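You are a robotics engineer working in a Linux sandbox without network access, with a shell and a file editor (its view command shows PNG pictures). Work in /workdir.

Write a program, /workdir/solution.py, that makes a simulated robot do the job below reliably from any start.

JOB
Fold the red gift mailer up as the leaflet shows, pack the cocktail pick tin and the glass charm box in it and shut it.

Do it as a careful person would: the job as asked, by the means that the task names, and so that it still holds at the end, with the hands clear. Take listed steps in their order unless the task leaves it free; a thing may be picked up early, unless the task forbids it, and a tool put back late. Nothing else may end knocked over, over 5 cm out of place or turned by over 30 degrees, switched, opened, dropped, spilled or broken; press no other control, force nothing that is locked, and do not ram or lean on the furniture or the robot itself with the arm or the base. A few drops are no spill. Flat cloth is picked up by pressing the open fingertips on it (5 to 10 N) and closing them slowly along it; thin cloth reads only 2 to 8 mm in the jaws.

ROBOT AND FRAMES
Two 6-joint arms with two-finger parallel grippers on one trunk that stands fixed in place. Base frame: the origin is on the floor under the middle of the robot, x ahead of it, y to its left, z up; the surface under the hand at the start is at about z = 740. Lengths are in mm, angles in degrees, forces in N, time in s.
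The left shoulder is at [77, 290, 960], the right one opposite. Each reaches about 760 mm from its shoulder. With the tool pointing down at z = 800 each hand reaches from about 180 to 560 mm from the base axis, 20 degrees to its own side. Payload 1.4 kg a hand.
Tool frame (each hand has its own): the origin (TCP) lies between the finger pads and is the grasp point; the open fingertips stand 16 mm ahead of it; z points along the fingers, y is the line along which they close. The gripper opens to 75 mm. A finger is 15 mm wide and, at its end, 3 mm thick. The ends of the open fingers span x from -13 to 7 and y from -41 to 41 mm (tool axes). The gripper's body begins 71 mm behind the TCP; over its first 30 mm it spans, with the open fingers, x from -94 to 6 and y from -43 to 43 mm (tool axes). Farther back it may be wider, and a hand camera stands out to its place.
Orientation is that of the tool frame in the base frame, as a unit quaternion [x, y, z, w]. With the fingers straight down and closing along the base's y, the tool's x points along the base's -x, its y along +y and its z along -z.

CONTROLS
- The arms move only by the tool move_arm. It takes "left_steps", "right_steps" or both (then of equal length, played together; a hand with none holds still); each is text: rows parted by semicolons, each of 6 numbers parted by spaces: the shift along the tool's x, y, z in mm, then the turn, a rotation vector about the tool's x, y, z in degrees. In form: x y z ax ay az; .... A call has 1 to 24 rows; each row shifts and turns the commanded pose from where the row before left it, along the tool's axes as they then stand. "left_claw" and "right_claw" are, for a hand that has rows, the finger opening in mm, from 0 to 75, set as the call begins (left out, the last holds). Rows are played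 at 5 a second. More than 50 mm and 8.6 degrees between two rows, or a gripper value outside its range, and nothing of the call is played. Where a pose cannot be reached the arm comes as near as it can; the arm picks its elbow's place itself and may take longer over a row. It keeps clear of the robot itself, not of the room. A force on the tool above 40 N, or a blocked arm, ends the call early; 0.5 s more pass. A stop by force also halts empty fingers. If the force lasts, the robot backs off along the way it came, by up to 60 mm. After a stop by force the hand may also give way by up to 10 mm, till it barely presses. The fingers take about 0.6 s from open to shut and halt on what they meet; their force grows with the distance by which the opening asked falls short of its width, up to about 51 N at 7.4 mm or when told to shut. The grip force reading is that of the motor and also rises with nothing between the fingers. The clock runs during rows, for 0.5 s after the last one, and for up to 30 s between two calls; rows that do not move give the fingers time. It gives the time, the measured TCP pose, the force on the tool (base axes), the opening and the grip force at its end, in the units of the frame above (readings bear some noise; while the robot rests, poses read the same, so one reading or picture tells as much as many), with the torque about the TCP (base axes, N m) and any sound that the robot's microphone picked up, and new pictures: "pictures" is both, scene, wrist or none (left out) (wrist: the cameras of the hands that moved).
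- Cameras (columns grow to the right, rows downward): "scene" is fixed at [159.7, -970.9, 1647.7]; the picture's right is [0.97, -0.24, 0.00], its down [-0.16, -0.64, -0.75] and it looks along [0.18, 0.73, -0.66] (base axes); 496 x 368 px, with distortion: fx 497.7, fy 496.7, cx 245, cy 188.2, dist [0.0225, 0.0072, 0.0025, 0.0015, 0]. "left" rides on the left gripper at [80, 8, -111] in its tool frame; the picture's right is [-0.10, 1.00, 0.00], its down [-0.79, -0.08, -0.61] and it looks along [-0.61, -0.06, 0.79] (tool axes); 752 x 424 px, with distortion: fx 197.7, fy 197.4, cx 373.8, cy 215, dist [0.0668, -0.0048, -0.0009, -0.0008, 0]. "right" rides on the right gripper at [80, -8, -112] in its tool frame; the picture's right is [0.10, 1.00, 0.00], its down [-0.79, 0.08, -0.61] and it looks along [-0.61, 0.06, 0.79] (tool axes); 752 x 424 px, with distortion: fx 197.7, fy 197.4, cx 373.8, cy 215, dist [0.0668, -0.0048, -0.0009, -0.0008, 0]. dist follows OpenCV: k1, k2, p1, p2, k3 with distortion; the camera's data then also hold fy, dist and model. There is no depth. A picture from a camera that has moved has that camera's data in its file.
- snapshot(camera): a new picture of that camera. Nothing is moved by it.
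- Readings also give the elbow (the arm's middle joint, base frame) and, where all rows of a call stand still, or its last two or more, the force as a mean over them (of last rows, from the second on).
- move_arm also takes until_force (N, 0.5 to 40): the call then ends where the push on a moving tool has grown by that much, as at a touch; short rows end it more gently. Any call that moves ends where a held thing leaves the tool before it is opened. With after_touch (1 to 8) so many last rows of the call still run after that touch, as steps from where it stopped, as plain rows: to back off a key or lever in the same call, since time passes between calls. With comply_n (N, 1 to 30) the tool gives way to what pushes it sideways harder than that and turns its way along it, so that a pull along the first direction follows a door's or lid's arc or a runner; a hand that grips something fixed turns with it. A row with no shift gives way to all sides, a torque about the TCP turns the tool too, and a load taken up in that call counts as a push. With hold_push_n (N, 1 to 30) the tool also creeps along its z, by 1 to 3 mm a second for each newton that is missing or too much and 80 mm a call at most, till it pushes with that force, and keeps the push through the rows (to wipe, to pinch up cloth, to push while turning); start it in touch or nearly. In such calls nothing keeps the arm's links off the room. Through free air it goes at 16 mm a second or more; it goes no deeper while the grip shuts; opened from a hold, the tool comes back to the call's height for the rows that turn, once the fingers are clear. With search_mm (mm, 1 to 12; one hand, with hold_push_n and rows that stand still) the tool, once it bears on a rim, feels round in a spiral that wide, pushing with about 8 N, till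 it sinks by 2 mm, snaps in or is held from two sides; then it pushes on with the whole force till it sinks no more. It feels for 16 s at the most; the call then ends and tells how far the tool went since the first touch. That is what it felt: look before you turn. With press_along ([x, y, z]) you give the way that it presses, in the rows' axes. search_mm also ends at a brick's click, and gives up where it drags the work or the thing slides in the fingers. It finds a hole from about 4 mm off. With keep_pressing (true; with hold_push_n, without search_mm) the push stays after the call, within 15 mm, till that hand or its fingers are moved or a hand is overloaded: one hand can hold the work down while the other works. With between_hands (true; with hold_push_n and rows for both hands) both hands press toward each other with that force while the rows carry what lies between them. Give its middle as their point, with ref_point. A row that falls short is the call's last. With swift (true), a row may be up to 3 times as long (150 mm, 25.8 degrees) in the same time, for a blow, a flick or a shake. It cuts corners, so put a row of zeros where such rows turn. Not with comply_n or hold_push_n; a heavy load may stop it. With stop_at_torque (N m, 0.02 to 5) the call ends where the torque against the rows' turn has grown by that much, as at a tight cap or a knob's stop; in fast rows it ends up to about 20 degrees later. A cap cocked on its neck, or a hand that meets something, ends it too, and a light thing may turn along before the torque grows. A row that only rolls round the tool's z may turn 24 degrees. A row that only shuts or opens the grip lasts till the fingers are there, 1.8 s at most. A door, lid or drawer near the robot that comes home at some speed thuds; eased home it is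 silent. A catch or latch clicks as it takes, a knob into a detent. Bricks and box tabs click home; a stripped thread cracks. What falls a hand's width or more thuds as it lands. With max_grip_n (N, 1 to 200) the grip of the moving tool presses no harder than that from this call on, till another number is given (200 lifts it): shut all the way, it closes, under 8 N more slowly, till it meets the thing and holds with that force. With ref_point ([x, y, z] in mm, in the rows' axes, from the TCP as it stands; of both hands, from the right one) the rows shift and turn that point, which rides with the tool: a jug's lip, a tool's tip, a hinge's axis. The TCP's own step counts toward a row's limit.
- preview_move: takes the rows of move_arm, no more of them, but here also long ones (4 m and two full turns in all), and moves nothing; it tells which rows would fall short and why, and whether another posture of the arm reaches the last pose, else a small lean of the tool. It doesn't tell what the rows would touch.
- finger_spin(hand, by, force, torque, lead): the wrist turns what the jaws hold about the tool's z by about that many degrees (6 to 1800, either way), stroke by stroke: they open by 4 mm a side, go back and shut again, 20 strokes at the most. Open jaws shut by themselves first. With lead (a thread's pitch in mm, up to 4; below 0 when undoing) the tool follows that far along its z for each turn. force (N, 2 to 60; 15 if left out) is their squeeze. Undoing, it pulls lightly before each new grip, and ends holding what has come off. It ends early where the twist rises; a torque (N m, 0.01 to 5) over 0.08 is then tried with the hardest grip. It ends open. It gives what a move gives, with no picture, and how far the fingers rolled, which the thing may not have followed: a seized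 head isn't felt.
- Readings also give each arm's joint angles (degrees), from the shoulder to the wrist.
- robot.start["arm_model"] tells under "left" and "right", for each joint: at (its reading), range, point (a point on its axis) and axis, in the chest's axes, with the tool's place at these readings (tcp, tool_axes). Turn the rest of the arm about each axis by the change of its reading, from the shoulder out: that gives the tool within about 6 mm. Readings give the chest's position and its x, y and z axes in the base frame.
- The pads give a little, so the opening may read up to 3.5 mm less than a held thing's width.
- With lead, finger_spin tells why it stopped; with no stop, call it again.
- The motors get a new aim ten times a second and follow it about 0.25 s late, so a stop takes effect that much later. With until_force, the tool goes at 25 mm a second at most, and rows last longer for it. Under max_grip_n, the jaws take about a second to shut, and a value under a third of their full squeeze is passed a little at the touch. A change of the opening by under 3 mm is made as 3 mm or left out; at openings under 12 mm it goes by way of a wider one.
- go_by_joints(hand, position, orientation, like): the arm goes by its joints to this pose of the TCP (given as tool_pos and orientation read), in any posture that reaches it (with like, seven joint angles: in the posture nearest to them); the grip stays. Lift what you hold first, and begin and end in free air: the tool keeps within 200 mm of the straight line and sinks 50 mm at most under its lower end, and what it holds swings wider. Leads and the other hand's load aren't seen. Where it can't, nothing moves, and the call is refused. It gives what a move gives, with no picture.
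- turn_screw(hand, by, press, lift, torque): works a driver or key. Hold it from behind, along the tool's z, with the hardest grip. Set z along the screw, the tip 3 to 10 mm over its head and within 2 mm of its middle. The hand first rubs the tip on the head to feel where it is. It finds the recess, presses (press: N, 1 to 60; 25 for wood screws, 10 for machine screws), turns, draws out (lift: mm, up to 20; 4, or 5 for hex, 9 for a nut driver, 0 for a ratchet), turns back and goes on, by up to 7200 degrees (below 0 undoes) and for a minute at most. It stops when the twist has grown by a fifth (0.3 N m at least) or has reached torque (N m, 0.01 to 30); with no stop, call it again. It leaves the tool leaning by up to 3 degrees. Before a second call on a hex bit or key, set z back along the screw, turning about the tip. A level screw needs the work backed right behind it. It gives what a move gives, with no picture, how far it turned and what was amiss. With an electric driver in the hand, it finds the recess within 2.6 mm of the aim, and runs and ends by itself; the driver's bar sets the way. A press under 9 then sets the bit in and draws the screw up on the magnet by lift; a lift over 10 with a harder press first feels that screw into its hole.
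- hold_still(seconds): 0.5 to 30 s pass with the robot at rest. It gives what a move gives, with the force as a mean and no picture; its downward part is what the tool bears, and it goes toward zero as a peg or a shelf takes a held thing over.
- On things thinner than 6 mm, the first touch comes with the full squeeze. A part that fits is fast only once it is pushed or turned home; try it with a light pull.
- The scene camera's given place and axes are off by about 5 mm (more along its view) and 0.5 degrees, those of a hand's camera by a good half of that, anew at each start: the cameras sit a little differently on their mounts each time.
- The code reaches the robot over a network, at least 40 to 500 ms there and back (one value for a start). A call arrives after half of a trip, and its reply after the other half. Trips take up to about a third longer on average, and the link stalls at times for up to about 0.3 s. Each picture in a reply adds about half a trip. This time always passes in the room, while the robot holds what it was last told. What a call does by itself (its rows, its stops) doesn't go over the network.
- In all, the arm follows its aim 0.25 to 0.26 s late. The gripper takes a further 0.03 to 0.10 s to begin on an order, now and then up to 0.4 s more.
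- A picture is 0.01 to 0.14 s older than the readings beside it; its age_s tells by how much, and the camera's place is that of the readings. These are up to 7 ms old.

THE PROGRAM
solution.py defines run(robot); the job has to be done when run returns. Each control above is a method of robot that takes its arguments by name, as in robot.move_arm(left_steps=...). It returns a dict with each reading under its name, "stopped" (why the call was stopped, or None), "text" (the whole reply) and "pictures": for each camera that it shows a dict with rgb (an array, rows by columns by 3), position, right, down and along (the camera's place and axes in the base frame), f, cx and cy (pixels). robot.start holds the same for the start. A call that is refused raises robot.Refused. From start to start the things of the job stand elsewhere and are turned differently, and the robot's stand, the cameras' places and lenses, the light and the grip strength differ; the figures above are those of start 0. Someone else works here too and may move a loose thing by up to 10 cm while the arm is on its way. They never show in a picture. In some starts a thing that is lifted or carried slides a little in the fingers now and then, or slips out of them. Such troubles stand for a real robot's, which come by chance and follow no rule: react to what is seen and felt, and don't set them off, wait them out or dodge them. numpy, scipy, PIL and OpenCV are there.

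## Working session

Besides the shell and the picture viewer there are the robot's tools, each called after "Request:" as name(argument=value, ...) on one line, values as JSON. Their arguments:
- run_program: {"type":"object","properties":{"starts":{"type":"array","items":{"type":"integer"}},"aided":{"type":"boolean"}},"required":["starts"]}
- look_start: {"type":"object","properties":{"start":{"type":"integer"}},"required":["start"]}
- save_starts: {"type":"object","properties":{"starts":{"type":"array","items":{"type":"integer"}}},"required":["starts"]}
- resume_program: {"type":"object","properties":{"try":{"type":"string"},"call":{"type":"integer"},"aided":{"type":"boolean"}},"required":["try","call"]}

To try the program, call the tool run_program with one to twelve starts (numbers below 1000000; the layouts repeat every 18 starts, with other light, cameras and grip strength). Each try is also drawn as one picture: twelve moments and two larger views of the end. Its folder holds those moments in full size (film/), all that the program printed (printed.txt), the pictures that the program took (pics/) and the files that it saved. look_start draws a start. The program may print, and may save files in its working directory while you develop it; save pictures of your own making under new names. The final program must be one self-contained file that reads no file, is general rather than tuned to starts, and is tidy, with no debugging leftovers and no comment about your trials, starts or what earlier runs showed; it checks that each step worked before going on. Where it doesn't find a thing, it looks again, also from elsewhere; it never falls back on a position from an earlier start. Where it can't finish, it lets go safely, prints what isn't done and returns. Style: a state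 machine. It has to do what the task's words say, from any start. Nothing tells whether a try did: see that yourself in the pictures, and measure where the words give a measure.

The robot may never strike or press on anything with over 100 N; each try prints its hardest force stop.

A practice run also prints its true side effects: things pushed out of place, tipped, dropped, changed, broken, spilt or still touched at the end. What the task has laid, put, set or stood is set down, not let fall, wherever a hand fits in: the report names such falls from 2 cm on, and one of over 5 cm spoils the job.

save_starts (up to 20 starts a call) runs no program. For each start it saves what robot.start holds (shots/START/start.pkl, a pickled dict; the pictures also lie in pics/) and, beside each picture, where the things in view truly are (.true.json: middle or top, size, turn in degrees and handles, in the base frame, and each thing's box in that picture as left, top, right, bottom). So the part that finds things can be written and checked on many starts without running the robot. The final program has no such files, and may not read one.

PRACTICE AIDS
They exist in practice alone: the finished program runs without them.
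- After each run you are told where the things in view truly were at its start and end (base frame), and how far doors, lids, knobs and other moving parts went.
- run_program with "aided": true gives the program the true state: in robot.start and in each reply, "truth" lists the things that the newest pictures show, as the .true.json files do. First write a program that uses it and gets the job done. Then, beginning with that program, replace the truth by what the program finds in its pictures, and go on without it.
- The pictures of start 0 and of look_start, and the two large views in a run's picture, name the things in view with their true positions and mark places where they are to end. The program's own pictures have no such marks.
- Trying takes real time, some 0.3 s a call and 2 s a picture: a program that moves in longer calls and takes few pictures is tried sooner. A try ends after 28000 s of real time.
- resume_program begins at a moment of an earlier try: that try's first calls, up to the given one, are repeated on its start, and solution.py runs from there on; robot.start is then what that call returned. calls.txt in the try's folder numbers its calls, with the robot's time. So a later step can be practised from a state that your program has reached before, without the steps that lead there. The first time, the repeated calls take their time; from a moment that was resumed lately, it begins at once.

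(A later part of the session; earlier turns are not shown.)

```bash
cd /workdir; cat src/a_math.py src/b_card.py
```

```text
"""Folds the red gift mailer, packs the tin and the charm box in it and shuts it.

The job is a state machine (class Job). Each state looks at the mailer, tests
whether its step is done, and either does the step or hands over to the next.
Lengths are in mm, angles in degrees, forces in N. Moves are laid out in the
mailer's frame: u to the right, v toward the lid, z up from the table.
"""
import itertools

import cv2
import numpy as np
from scipy.ndimage import map_coordinates
from scipy.spatial.transform import Rotation

TABLE = 740.0
LEFT, RIGHT = -1, 1
SIDES = (LEFT, RIGHT)
NAME = {LEFT: "left", RIGHT: "right"}


class Trouble(Exception):
    """A step went otherwise than planned."""


# ---------------------------------------------------------------- geometry

def vec(*values):
    return np.array(values, float)


U, V, Z = np.eye(3)
NO_FORCE = np.zeros(3)


def norm(a):
    return float(np.linalg.norm(a))


def unit(a):
    return np.asarray(a, float) / norm(a)


def cos_sin(angle):
    return np.cos(np.radians(angle)), np.sin(np.radians(angle))


def heading(angle):
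    return vec(*cos_sin(angle), 0)


def rotation(rotvec):
    return cv2.Rodrigues(np.radians(np.asarray(rotvec, float)))[0]


def rotvec(matrix):
    return np.degrees(cv2.Rodrigues(matrix)[0].ravel())


def tool(aim, tilt, camera):
    """Fingers down, tilted toward the heading aim; the hand camera lies toward the heading camera."""
    x = heading(camera)
    return rotation(tilt * heading(aim - 90)) @ np.column_stack([x, np.cross(-Z, x), -Z])


def blade(aim, tilt, lean, camera):
    """As tool, with the hand also leaning toward its camera, which lifts its broad body clear."""
    return tool(aim, tilt, camera) @ rotation([0, -lean, 0])


def near_finger(axes, direction, opening):
    """Offset along the tool's y of the finger that trails when the hand moves along direction."""
    return -(opening / 2 + 1) * np.sign(axes[:, 1] @ direction)


# -------------------------------------------------------------- the mailer

THICK = 2.5


def blank_panels():
    """Each panel of the flat blank: its parent, a point on its crease, the crease's axis, its outline."""
    def mirrored(half):
        return half + [(-u, v) for u, v in half[::-1] if u]

    panels = {
        "base": (None, (0, 0), (0, 0), mirrored([(93.3, -56.5), (93.3, 56.5)])),
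        "front": ("base", (0, -56.5), (-1, 0), mirrored(
            [(0, -109.5), (5, -110.8), (8.7, -114.5), (10, -119.5), (90, -119.5), (90, -56.5)])),
        "back": ("base", (0, 56.5), (1, 0), mirrored([(90, 56.5), (90, 119.5)])),
        "lid": ("back", (0, 119.5), (1, 0), mirrored([(82.3, 119.5), (82.3, 229)])),
        "flap": ("lid", (0, 229), (1, 0), mirrored([(77, 229), (77, 262), (74, 273), (66, 280), (55, 283)])),
    }
    ear = [(90, 59), (141, 59), (141, 101), (116, 115), (90, 117)]
    for side in SIDES:
        for name, parent, crease, outline in (
            ("front ear", "front", 90, [(u, -v) for u, v in ear[::-1]]),
            ("back ear", "back", 90, ear),
            ("outer", "base", 93.3, [(93.3, -56.5), (156.3, -56.5), (156.3, 56.5), (93.3, 56.5)]),
            ("rim", ("outer", side), 156.3, [(156.3, -53), (163.1, -53), (163.1, 53), (156.3, 53)]),
            ("inner", ("rim", side), 163.1, [(163.1, -52.5), (223, -50), (223, 50), (163.1, 52.5)]),
            ("wing", "lid", 82.3,
             [(82.3, 119.5), (100, 125.5), (118, 141), (134.5, 166), (134.5, 201), (82.3, 219)]),
        ):
            panels[name, side] = (parent, (side * crease, 0), (0, -side),
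                                  [(side * u, v) for u, v in outline][::side])
    return panels


def outline_samples(corners, step=5):
    """Points along an anticlockwise outline and their outward normals; zero normals mark the corners."""
    corners = np.array(corners, float)
    points, normals = [], []
    for a, b in zip(corners, np.roll(corners, -1, 0)):
        length, along = norm(b - a), unit(b - a)
        points.append(a)
        normals.append((0, 0))
        if length > 8:
            for t in np.linspace(3.5, length - 3.5, int(length / step)):
                points.append(a + t * along)
                normals.append((along[1], -along[0]))
    return np.pad(points, ((0, 0), (0, 1))), np.pad(np.array(normals, float), ((0, 0), (0, 1)))


PANELS = blank_panels()
SAMPLES = {name: outline_samples(panel[3]) for name, panel in PANELS.items()}


def hangs_on(name, crease):
    return name is not None and (name == crease or hangs_on(PANELS[name][0], crease))


CARRIED = {crease: np.concatenate([np.full(len(SAMPLES[name][0]), hangs_on(name, crease)) for name in PANELS])
           for crease in PANELS}


class Mailer:
    """What is believed of the mailer: its place (x, y, turn) and the angle of each crease."""

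    def __init__(self):
        self.place = vec(380, 0, -90)
        self.angle = dict.fromkeys(PANELS, 0.0)

    def frame(self):
        return vec(*self.place[:2], TABLE), rotation(self.place[2] * Z)

    def panels(self):
        """Axes and origin of each panel's middle plane in the base frame."""
        origin, axes = self.frame()
        placed = {None: (axes, origin + THICK / 2 * Z)}
        for name, (parent, point, axis, _) in PANELS.items():
            axes, origin = placed[parent]
            fold, point = rotation(vec(*axis, 0) * self.angle[name]), vec(*point, 0)
            placed[name] = axes @ fold, origin + axes @ (point - fold @ point)
        del placed[None]
        return placed

    def outlines(self, eye):
        """The outline of the face that each panel turns to the eye."""
        return [(SAMPLES[name][0] + THICK / 2 * np.sign((eye - origin) @ axes[:, 2]) * Z) @ axes.T + origin
                for name, (axes, origin) in self.panels().items()]

    def point(self, name, u, v):
        """Where a point of the flat blank now lies, in the mailer's frame."""
        (origin, frame), (axes, offset) = self.frame(), self.panels()[name]
        return frame.T @ (axes @ vec(u, v, 0) + offset - origin)


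class Item:
    """A small box of one colour that is to be packed."""

    def __init__(self, name, colour, size):
        self.name, self.colour, self.size = name, colour, vec(*size)
        self.place = vec(400, 0, 0)
        self.floor = 0.0

    def corners(self):
        box = np.array([(-1, -1, 0), (1, -1, 0), (1, 1, 0), (-1, 1, 0)]) * self.size / 2
        return box @ rotation(self.place[2] * Z).T + vec(*self.place[:2], TABLE + self.floor)

    def outlines(self, eye):
        low = self.corners()
        high = low + self.size[2] * Z
        return [high] + [np.array([low[i - 1], low[i], high[i], high[i - 1]]) for i in range(4)]
```

```bash
cd /workdir; cat src/c_vision.py src/d_rig.py
```

```text
# ------------------------------------------------------------------ vision

class View:
    """A picture with its camera's place, and the solids of the robot that may hide things in it.

    doubt tells how far off the camera may be: along the base axes (mm) and about them (degrees).
    """

    def __init__(self, picture, axes, eye, doubt, solids):
        self.lens = {key: picture[key] for key in ("f", "fy", "cx", "cy", "dist")}
        self.axes, self.eye, self.doubt = axes, eye, np.repeat(doubt, 3)
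        r, g, b = cv2.GaussianBlur(picture["rgb"].astype(np.float32), (0, 0), 0.7).transpose(2, 0, 1)
        self.chroma = np.minimum(r - g, r - 2 * g + b)
        self.redness = self.chroma / (r + 10)
        self.hidden = np.zeros(r.shape, np.uint8)
        for solid in solids:
            ahead = self.in_front(solid)
            if ahead.sum() > 2:
                cv2.fillConvexPoly(self.hidden, cv2.convexHull(np.int32(self.project(solid[ahead]))), 1)
        shades = {"red": (self.redness - 0.3) / 0.08,
                  "green": ((g - np.maximum(r, b)) / (g + 10) - 0.08) / 0.05,
                  "blue": ((b - np.maximum(r, g)) / (b + 10) - 0.17) / 0.06}
        self.evidence = {}
        for colour, shade in shades.items():
            shade = np.clip(shade, -1, 1)
            self.evidence[colour] = np.where((self.hidden > 0) & (shade < 0), 0, shade).astype(np.float32)
        self.evidence["red"][(shades["green"] > 0) | (shades["blue"] > 1)] = 0

    def in_front(self, points):
        local = (points - self.eye) @ self.axes
        return local[..., 2] > 0.3 * np.linalg.norm(local, axis=-1)

    def project(self, points):
        local = (points - self.eye) @ self.axes
        depth = np.maximum(local[..., 2], 0.3 * np.hypot(local[..., 0], local[..., 1]) + 1e-6)
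        x, y = local[..., 0] / depth, local[..., 1] / depth
        k1, k2, p1, p2, k3 = self.lens["dist"]
        r2 = np.minimum(x * x + y * y, 6)
        gain = 1 + k1 * r2 + k2 * r2 ** 2 + k3 * r2 ** 3
        return np.stack([
            self.lens["f"] * (x * gain + 2 * p1 * x * y + p2 * (r2 + 2 * x * x)) + self.lens["cx"],
            self.lens["fy"] * (y * gain + 2 * p2 * x * y + p1 * (r2 + 2 * y * y)) + self.lens["cy"]], -1)

    def pixel_size(self, thing):
        return norm(vec(*thing.place[:2], TABLE) - self.eye) / self.lens["f"]

    def silhouette(self, thing):
        outlines = thing.outlines(self.eye)
        ends = np.cumsum([len(outline) for outline in outlines])[:-1]
        return filled(self.hidden.shape, np.split(self.project(np.vstack(outlines)), ends))

    def table_map(self, colour, xs, ys):
        """The evidence of a colour, laid out on a grid on the table."""
        grid = np.stack(np.broadcast_arrays(xs[None], ys[:, None], TABLE), -1)
        pixels = self.project(grid).astype(np.float32)
        return cv2.remap(self.evidence[colour], pixels, None, cv2.INTER_LINEAR) * self.in_front(grid)

    def find_edges(self, mailer, reach):
        """Pairs points of the mailer's silhouette with the nearest borders of red in the picture."""
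        points = np.vstack(mailer.outlines(self.eye))
        placed = mailer.panels()
        outward = np.vstack([SAMPLES[name][1] @ placed[name][0].T for name in PANELS])
        along = np.vstack([np.cross(Z, SAMPLES[name][1]) @ placed[name][0].T for name in PANELS])
        pixels = self.project(points)
        tangent = self.project(points + along) - pixels
        spacing = np.linalg.norm(tangent, axis=1)
        normal = tangent[:, ::-1] * (1, -1) / (spacing[:, None] + 1e-9)
        normal *= np.sign(((self.project(points + outward) - pixels) * normal).sum(1))[:, None]

        def sample(image, offsets, order=0):
            at = pixels[:, None] + offsets[..., None] * normal[:, None]
            return map_coordinates(image, [at[..., 1], at[..., 0]], order=order, mode="nearest")

        free = self.in_front(points) & (spacing > 0.05)
        free &= ~sample(self.silhouette(mailer), vec(2, 3.5)).any(1)
        steps = np.arange(-reach - 1, reach + 1.1, 0.5)
        profile = sample(self.chroma, steps, 1)
        drop = profile[:, :-4] - profile[:, 4:]
        best = (drop * (1 - 0.3 * abs(steps[2:-2]) / reach)).argmax(1)
        peak = np.clip(best, 1, drop.shape[1] - 2)
        a, b, c = (drop[np.arange(len(peak)), peak + i] for i in (-1, 0, 1))
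        offset = steps[peak + 2] + np.clip(0.25 * (a - c) / np.minimum(a - 2 * b + c, -1e-6), -0.5, 0.5)
        found = pixels + offset[:, None] * normal
        across = offset[:, None] + vec(-2, 2.5)
        redness = sample(self.redness, across, 1)
        free &= ((found > 4) & (found < vec(*self.hidden.shape[::-1]) - 5)).all(1)
        free &= ~sample(self.hidden, across).any(1)
        good = free & (best == peak) & (redness[:, 0] > 0.3) & (redness[:, 1] < 0.27)
        return good, found[good], normal[good], np.minimum(1, 1.25 * spacing[good]), free.sum()


def filled(shape, polygons):
    mask = np.zeros(shape, np.uint8)
    for polygon in polygons:
        cv2.fillPoly(mask, [np.int32(np.round(polygon * 16))], 1, shift=4)
    return mask


def search(thing, views, colour, span, turns, step, radius, pull=0.0):
    """Moves the thing to where it covers most of its colour. Returns the share of it that is seen there."""
    half, shifts = int(radius / step), int(span / step)
    grid = np.arange(-half - shifts, half + shifts + 1) * step
    start = thing.place.copy()
    maps = [view.table_map(colour, start[0] + grid, start[1] + grid) for view in views]
    offsets = np.arange(-shifts, shifts + 1) * step
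    best = (-np.inf, 0, start)
    for turn in turns:
        thing.place = start + (0, 0, turn)
        total, shares = -pull * (np.hypot(offsets[None], offsets[:, None]) + abs(turn)), []
        for view, seen in zip(views, maps):
            eye = view.eye
            shadows = [eye[:2] + (p[:, :2] - eye[:2]) * (eye[2] - TABLE) / np.maximum(eye[2] - p[:, 2:], 20)
                       for p in thing.outlines(eye)]
            shape = filled((2 * half + 1,) * 2, [(shadow - start[:2]) / step + half for shadow in shadows])
            shares.append(cv2.matchTemplate(seen, shape.astype(np.float32), cv2.TM_CCORR) / max(shape.sum(), 1))
            total = total + shares[-1]
        i, j = np.unravel_index(total.argmax(), total.shape)
        if total[i, j] > best[0]:
            best = total[i, j], max(share[i, j] for share in shares), start + (offsets[j], offsets[i], turn)
    thing.place = best[2]
    return best[1]


def overlap(mailer, views):
    """Area of red that the mailer covers, less the area of other things that it covers (mm^2)."""
    return sum(float((view.evidence["red"] * view.silhouette(mailer)).sum()) * view.pixel_size(mailer) ** 2
               for view in views)


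def scan(mailer, views, crease, angles):
    """Gives a crease the angle that fits best; the believed one stands unless the pictures speak against it."""
    believed, scores = mailer.angle[crease], {}
    for angle in (believed, *angles):
        mailer.angle[crease] = angle
        scores[angle] = overlap(mailer, views) - 30 * np.sqrt(abs(angle - believed))
    mailer.angle[crease] = max(scores, key=scores.get)


def refine(mailer, views, creases=(), reaches=(8, 5, 3), place_doubt=10.0):
    """Least squares on the silhouette: the mailer's place, the given creases, and the cameras within their doubt.

    Returns the share of the silhouette that lies on a border of red, and the information on the unknowns.
    """
    first = 3 + len(creases)
    doubt = np.concatenate([[place_doubt] * 3, [8.0] * len(creases), *(np.r_[view.doubt, 0.2] for view in views)])
    moved = np.zeros(len(doubt))
    for reach in reaches:
        matches = [view.find_edges(mailer, reach) for view in views]
        for _ in range(2):
            info, pull, placed = np.diag(doubt ** -2.0), moved / doubt ** 2, mailer.panels()
            on_border = 0
            for k, (view, (good, found, normal, weight, _)) in enumerate(zip(views, matches)):
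                points = np.vstack(mailer.outlines(view.eye))[good]
                pixels, column = view.project(points), first + 7 * k
                slope = np.stack([((view.project(points + 0.1 * e) - pixels) * normal).sum(1) * 10
                                  for e in np.eye(3)], 1)
                jacobian = np.zeros((len(points), len(doubt)))
                jacobian[:, :2] = slope[:, :2]
                jacobian[:, 2] = np.radians(np.cross(points - mailer.frame()[0], slope)[:, 2])
                for i, crease in enumerate(creases):
                    (axes, origin), (_, point, axis, _) = placed[crease], PANELS[crease]
                    torque = np.cross(points - origin - axes @ vec(*point, 0), slope) @ (axes @ vec(*axis, 0))
                    jacobian[:, 3 + i] = np.radians(torque) * CARRIED[crease][good]
                jacobian[:, column:column + 3] = -slope
                jacobian[:, column + 3:column + 6] = -np.radians(np.cross(points - view.eye, slope))
                jacobian[:, column + 6] = 1
                error = ((pixels - found) * normal).sum(1) + moved[column + 6]
                weight = weight / (1 + (error / (0.25 * reach)) ** 2)
                info += jacobian.T @ (weight[:, None] * jacobian)
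                pull += jacobian.T @ (weight * error)
                on_border += (abs(error) < 1.5).sum()
            step = -np.linalg.solve(info, pull)
            moved += step
            mailer.place = mailer.place + step[:3]
            for crease, change in zip(creases, step[3:]):
                mailer.angle[crease] += change
            for view, change in zip(views, step[first:].reshape(-1, 7)):
                view.eye, view.axes = view.eye + change[:3], rotation(change[3:6]) @ view.axes
    return on_border / max(40, sum(match[4] for match in matches)), info


def find_item(item, views, span):
    """Looks for an item within span of its believed place; tells whether it is seen."""
    believed = item.place.copy()
    share = search(item, views, item.colour, span, range(-90, 90, 15), 5, 100)
    if share > 0.15:
        share = search(item, views, item.colour, 9, np.arange(-10, 11, 2.0), 1.5, 100)
    if share < 0.3:
        item.place = believed
    return share >= 0.3


# ---------------------------------------------------------------- the arms

JOINTS = [0, 1, 3, 4, 5, 6]
FINGERTIP = vec(0, 0, 16)
SERVO_GAIN = vec(80, 80, 80, 10, 10, 10)            # N m per radian
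LINK_FLEX = vec(0.05, 0.03, 0.08, 0.55, 0.3, 0.3)   # degrees per N m that the readings miss
FRICTION_LAG = vec(0.4, 0.8, 0.6, 0.45, 0.45, 0.35)  # degrees


def solid(points):
    """A convex solid, as points along the lines between its corners."""
    return np.array([a + (b - a) * t for a, b in itertools.combinations(np.array(points, float), 2)
                     for t in (0, 0.25, 0.5, 0.75, 1)])


def block(xs, ys, zs):
    return solid(list(itertools.product(xs, ys, zs)))


FINGER = solid([(x, y, 19) for x in (-10, 10) for y in (-3, 6)]
               + [(x, y, -58) for x in (-100, 10) for y in (-3, 32)])
PALM = block((-100, 12), (-75, 75), (-56, -100))
WRIST = block((-85, -5), (-40, 40), (-100, -210))
CAMERA = block((0, 115), (-32, 32), (-92, -148))
JOINT = block((-45, 45), (-45, 45), (-45, 45))
TRUNK = block((-100, 166), (-430, 430), (790, 878))


class Step:
    """A waypoint in the mailer's frame: a fingertip's place, the tool's axes and the force it is to exert.

    finger is the offset of that fingertip along the tool's y.
    """

    def __init__(self, at, axes, force=NO_FORCE, finger=0.0):
        self.at, self.axes, self.finger = np.array(at, float), axes, finger
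        self.force = np.array(force, float)


class Arm:
    """An arm's kinematics, its calibration, and the soft joints' give and lag."""

    def __init__(self, side, start):
        self.side, self.name = side, NAME[side]
        model, chest = start["arm_model"][self.name], np.array(start["chest position"])
        self.zero = np.array(model["at"])[JOINTS]
        self.points = np.array(model["point"])[JOINTS] + chest
        self.axes = np.array([unit(axis) for axis in np.array(model["axis"])[JOINTS]])
        self.tcp = np.array(model["tcp"]) + chest
        self.tool_axes = Rotation.from_matrix(np.array(model["tool_axes"]).T).as_matrix()
        self.calibration = np.zeros(12)   # joint offsets, then the camera's shift and turn on its mount
        self.lag, self.trim, self.torque = np.zeros(6), np.zeros(6), np.zeros(6)
        self.nudge = np.zeros(3)
        self.read(start)
        self.restart()

    def read(self, reply):
        self.pose = (np.array(reply[self.name + "_tool_pos"], float),
                     Rotation.from_quat(reply[self.name + "_orientation"]).as_matrix())
        self.joints = self.inverse(*self.pose, np.array(reply[self.name + "_joint angles"])[JOINTS])
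        self.opening = reply[self.name + "_opening"]

    def restart(self):
        """Takes the present pose as the commanded one."""
        self.command, self.aimed_joints = self.pose, self.joints
        self.torque, self.nudge = np.zeros(6), np.zeros(3)
        place, axes = self.true_pose()
        self.aim = place + axes @ FINGERTIP, axes, NO_FORCE

    def chain(self, joints):
        """The TCP, the tool's axes, and each joint's point and axis."""
        turn, shift, points, axes = np.eye(3), np.zeros(3), [], []
        for point, axis, angle in zip(self.points, self.axes, joints - self.zero):
            points.append(turn @ point + shift)
            axes.append(turn @ axis)
            joint = rotation(axis * angle)
            shift, turn = shift + turn @ (point - joint @ point), turn @ joint
        return turn @ self.tcp + shift, turn @ self.tool_axes, np.array(points), np.array(axes)

    def inverse(self, place, tool_axes, joints):
        joints = np.array(joints, float)
        for _ in range(30):
            now, now_axes, points, axes = self.chain(joints)
            error = np.r_[place - now, 3 * rotvec(tool_axes @ now_axes.T)]
            if error @ error < 1e-4:
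                break
            jacobian = np.vstack([np.radians(np.cross(axes, now - points)).T, 3 * axes.T])
            step = np.linalg.solve(jacobian.T @ jacobian + 1e-3 * np.eye(6), jacobian.T @ error)
            joints += step * min(1, 25 / abs(step).max())
        return joints

    def sag(self, joints):
        """How far the links bend under their own weight, as joint angles."""
        _, tool_axes, p, axes = self.chain(joints)
        masses = vec(0, 1.2, 1.0, 0.45, 0.4, 0.7)[:, None]
        centres = np.array([p[0], (p[1] + p[2]) / 2, (p[2] + p[3]) / 2, p[4], p[5], p[5] + 40 * tool_axes[:, 2]])
        moments = np.array([(masses[i:] * (centres[i:] - p[i])).sum(0) for i in range(6)])
        return 9.81e-3 * np.cross(moments, axes)[:, 2] * LINK_FLEX * (0, 1, 1, 1, 1, 0)

    def true_pose(self):
        return self.chain(self.joints + self.calibration[:6] + self.sag(self.joints) - self.torque * LINK_FLEX)[:2]

    def levers(self, joints):
        """Joint torque (N m) for each newton at the fingertips."""
        place, tool_axes, points, axes = self.chain(joints)
        return np.cross(axes, place + tool_axes @ FINGERTIP - points) / 1000

    def stiffness(self):
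        levers = self.levers(self.joints)
        return np.linalg.inv(levers.T @ (levers / SERVO_GAIN[:, None])) / 1000

    def joints_for(self, tip, axes, near):
        """The joint readings at which the fingertips truly lie at tip."""
        true = self.inverse(tip - axes @ FINGERTIP, axes, near + self.calibration[:6])
        return true - self.calibration[:6] - self.sag(true)

    def plan(self, goals, stride, twist):
        """Rows that carry the fingertips through the goals, leading them so far as to exert each goal's force."""
        tip, axes, force = self.aim
        joints, rows = self.joints_for(tip, axes, self.joints), []
        for goal_tip, goal_axes, goal_force in goals:
            turn = rotvec(axes.T @ goal_axes)
            count = max(norm(goal_tip - tip) / stride, norm(turn) / twist, norm(goal_force - force) / 2.5)
            for t in np.linspace(0, 1, max(1, int(np.ceil(count - 0.05))) + 1)[1:]:
                before = joints
                joints = self.joints_for(tip + (goal_tip - tip) * t, axes @ rotation(turn * t), joints)
                self.lag = np.clip(self.lag + 2 * (joints - before), -FRICTION_LAG, FRICTION_LAG)
                self.torque = self.bearable(joints, self.levers(joints) @ (force + (goal_force - force) * t))
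                lead = np.degrees(self.torque / SERVO_GAIN) + self.torque * LINK_FLEX + self.lag + self.trim
                rows += self.rows_to(*self.chain(joints + lead)[:2])
            tip, axes, force = goal_tip, goal_axes, goal_force
        self.aim, self.aimed_joints = (tip, axes, force), joints
        return rows

    def bearable(self, joints, torque):
        """Scales torque down so that the command stays within the lead that the controller allows."""
        (place, axes), (led, led_axes) = self.chain(joints)[:2], self.chain(joints + np.degrees(torque / SERVO_GAIN))[:2]
        return torque / max(1, norm(led - place) / 118, norm(rotvec(axes.T @ led_axes)) / 22.5)

    def rows_to(self, place, axes):
        now, now_axes = self.command
        turn = rotvec(now_axes.T @ axes)
        count = max(1, int(np.ceil(max(norm(place - now) / 49, norm(turn) / 8.5))))
        self.command = place, axes
        return [np.r_[(now_axes @ rotation(turn * i / count)).T @ (place - now) / count, turn / count]
                for i in range(count)]

    def mount(self, picture):
        """The hand camera's given axes and place in the tool's frame."""
        (place, axes), (camera, eye) = self.pose, given_camera(picture)
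        return axes.T @ camera, axes.T @ (eye - place)

    def camera(self, mount, joints, calibration):
        place, axes = self.chain(joints + calibration[:6] + self.sag(joints))[:2]
        return axes @ rotation(calibration[9:]) @ mount[0], place + axes @ (mount[1] + calibration[6:9])

    def solids(self, own_camera):
        place, axes = self.true_pose()
        finger = FINGER + self.opening / 2 * V
        parts = [finger, finger * (1, -1, 1), PALM, WRIST] + ([] if own_camera else [CAMERA])
        points = self.chain(self.joints)[2]
        links = [] if own_camera else [np.vstack([JOINT + a, JOINT + b]) for a, b in zip(points[1:], points[2:])]
        return [part @ axes.T + place for part in parts] + links


def given_camera(picture):
    return np.column_stack([picture["right"], picture["down"], picture["along"]]), np.array(picture["position"], float)


class Rig:
    """Moves the fingertips in the mailer's frame and takes calibrated pictures."""

    def __init__(self, robot, mailer):
        self.robot, self.mailer, self.reply = robot, mailer, robot.start
        self.arms = {side: Arm(side, robot.start) for side in SIDES}
        self.scene = given_camera(robot.start["pictures"]["scene"])
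        self.sightings = []
        self.clicks = 0

    def call(self, control, **arguments):
        try:
            self.reply = getattr(self.robot, control)(**arguments)
        except self.robot.Refused as refusal:
            for arm in self.arms.values():
                arm.restart()
            raise Trouble(f"a move was refused: {refusal}") from refusal
        for arm in self.arms.values():
            arm.read(self.reply)
        self.clicks += sum(line.count("click") for line in self.reply["text"].split("\n") if line.startswith("heard"))
        DEV.called(self, control, arguments)  #D

    def tip(self, side, finger=0.0):
        (origin, frame), (place, axes) = self.mailer.frame(), self.arms[side].true_pose()
        return frame.T @ (place + axes @ (FINGERTIP + finger * V) - origin)

    def axes(self, side):
        """The aimed axes of a tool."""
        return self.mailer.frame()[1].T @ self.arms[side].aim[1]

    def fixed(self, at, axes):
        """A waypoint that is given from the foot of the robot, as for a mailer that lies square."""
        origin, frame = self.mailer.frame()
        square = rotation(-90 * Z)
        return Step(frame.T @ (square @ vec(*at) + TABLE * Z - origin), frame.T @ square @ axes)

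    def go(self, ways, claws=None, stride=35, twist=7.5, rest=0, grip=None, pictures=None, retry=True):
        """Plays a waypoint, or a list of them, for each hand in ways; claws are finger openings by hand."""
        origin, frame = self.mailer.frame()
        ways = {side: way if isinstance(way, list) else [way] for side, way in ways.items()}
        rows = {side: self.arms[side].plan(
            [(origin + frame @ (step.at - step.finger * step.axes[:, 1]), frame @ step.axes, frame @ step.force)
             for step in way], stride, twist) for side, way in ways.items()}
        count = max(map(len, rows.values())) + rest
        for first in range(0, count, 24):
            arguments = {NAME[side] + "_claw": float(opening) for side, opening in (claws or {}).items()}
            for side, own in rows.items():
                part = (own + [np.zeros(6)] * count)[first:min(count, first + 24)]
                arguments[NAME[side] + "_steps"] = ";".join(" ".join(f"{x:.3f}" for x in row) for row in part)
            if grip:
                arguments["max_grip_n"] = grip
            if pictures and first + 24 >= count:
                arguments["pictures"] = pictures
            self.call("move_arm", **arguments)
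            stopped = self.reply["stopped"] or ("out of reach" in self.reply["text"] and "a pose was out of reach")
            if stopped:
                for side in rows:
                    self.arms[side].restart()
                if retry and "left the tool" in stopped:
                    ends = {side: way[-1] for side, way in ways.items()}
                    return self.go(ends, claws, stride, twist, rest, grip, pictures, False)
                raise Trouble(stopped)

    def claw(self, sides, opening, grip=200, rows=3):
        """Sets the fingers while the hands keep still."""
        arguments = {"max_grip_n": grip}
        for side in sides:
            arguments[NAME[side] + "_steps"] = ";".join(["0 0 0 0 0 0"] * rows)
            arguments[NAME[side] + "_claw"] = float(opening)
        self.call("move_arm", **arguments)
        if self.reply["stopped"]:
            for side in sides:
                self.arms[side].restart()

    def settle(self, ways, within=1.5, **options):
        """Goes as go does, then trims away what the soft joints fell short by."""
        self.go(ways, **options)
        ends = {side: way[-1] if isinstance(way, list) else way for side, way in ways.items()}
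        off = [side for side, end in ends.items() if norm(end.at - self.tip(side, end.finger)) > within]
        for side in off:
            arm = self.arms[side]
            arm.trim = np.clip(arm.trim + 0.8 * (arm.aimed_joints - arm.joints), -2.5, 2.5)
        if off:
            self.go({side: ends[side] for side in off})

    def track(self, steps, limit=4, gain=0.6, level=False, **options):
        """Goes to one waypoint a hand, and builds up a small extra force against the error that is left."""
        self.go({side: Step(step.at, step.axes, step.force + self.arms[side].nudge, step.finger)
                 for side, step in steps.items()}, **options)
        frame, keep = self.mailer.frame()[1], vec(1, 1, not level)
        for side, step in steps.items():
            arm = self.arms[side]
            error = keep * (step.at - self.tip(side, step.finger))
            nudge = arm.nudge + gain * keep * (frame.T @ arm.stiffness() @ frame @ error)
            arm.nudge = nudge / max(1, norm(nudge) / limit)

    def relax(self, *sides):
        for side in sides:
            self.arms[side].nudge = np.zeros(3)

    def lift(self, sides, height):
        """Takes the force off the hands and raises them."""
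        self.relax(*sides)
        self.go({side: [Step(self.tip(side) + rise * Z, self.axes(side)) for rise in (0, height)] for side in sides})

    def wait(self, seconds):
        self.call("hold_still", seconds=seconds)

    def views(self, doubt=(1.5, 0.4)):
        """The pictures of the last move, by camera, with the hand cameras where the calibration puts them."""
        views = {}
        for name, picture in self.reply["pictures"].items():
            solids = [TRUNK] + [part for arm in self.arms.values() for part in arm.solids(arm.name == name)]
            if name == "scene":
                views[name] = View(picture, *self.scene, (0.5, 0.03), solids)
            for side, arm in self.arms.items():
                if arm.name == name:
                    camera = arm.camera(arm.mount(picture), arm.joints, arm.calibration)
                    views[side] = View(picture, *camera, doubt, solids)
        return views

    def sight(self, side):
        """Fits the last picture of a hand camera to the flat blank and keeps it for the calibration."""
        view, arm = self.views((15, 4))[side], self.arms[side]
        share, info = refine(self.mailer, [view], reaches=(32, 22, 14, 8, 4, 3), place_doubt=1e-3)
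        DEV.sighted(self, side, view, share)  #D
        if share > 0.7:
            spread = np.linalg.inv(info)[3:9, 3:9] + np.diag(vec(0.8, 0.8, 0.8, 0.2, 0.2, 0.2) ** 2)
            self.sightings.append((side, arm.mount(self.reply["pictures"][arm.name]), arm.joints,
                                   view.axes, view.eye, np.linalg.inv(np.linalg.cholesky(spread))))

    def calibrate(self):
        """Solves for both arms' calibrations and for the shift and turn by which the scene camera is off."""
        pivot = vec(350, 0, TABLE)
        doubt = np.r_[np.tile([1.5, 1.5, 1.5, 2.5, 2, 2.5, 1.5, 1.5, 2, 0.3, 0.3, 0.3], 2), 8, 8, 0.7]

        def corrected(axes, eye, x):
            turn = rotation(x[26] * Z)
            return turn @ axes, pivot + turn @ (eye - pivot) + vec(*x[24:26], 0)

        def errors(x):
            parts = [x / doubt]
            for side, mount, joints, axes, eye, weight in self.sightings:
                axes, eye = corrected(axes, eye, x)
                own_axes, own_eye = self.arms[side].camera(mount, joints, x[:12] if side == LEFT else x[12:24])
                error = weight @ np.r_[own_eye - eye, rotvec(own_axes @ axes.T)]
                parts.append(error / (1 + error @ error / 50) ** 0.25)
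            return np.concatenate(parts)

        x = np.r_[self.arms[LEFT].calibration, self.arms[RIGHT].calibration, 0, 0, 0]
        for _ in range(5):
            error = errors(x)
            jacobian = np.stack([(errors(x + 0.02 * e) - error) / 0.02 for e in np.eye(27)], 1)
            x -= np.linalg.lstsq(jacobian, error, rcond=None)[0]
        DEV.log("calibration", x[:12], x[12:24], x[24:], np.linalg.norm(errors(x)[27:].reshape(-1, 6), axis=1))  #D
        self.arms[LEFT].calibration, self.arms[RIGHT].calibration = x[:12], x[12:24]
        self.scene = corrected(*self.scene, x)
        self.sightings = [(*old[:3], *corrected(*old[3:5], x), old[5]) for old in self.sightings]
        self.mailer.place = np.r_[corrected(np.eye(3), self.mailer.frame()[0], x)[1][:2], self.mailer.place[2] + x[26]]
```

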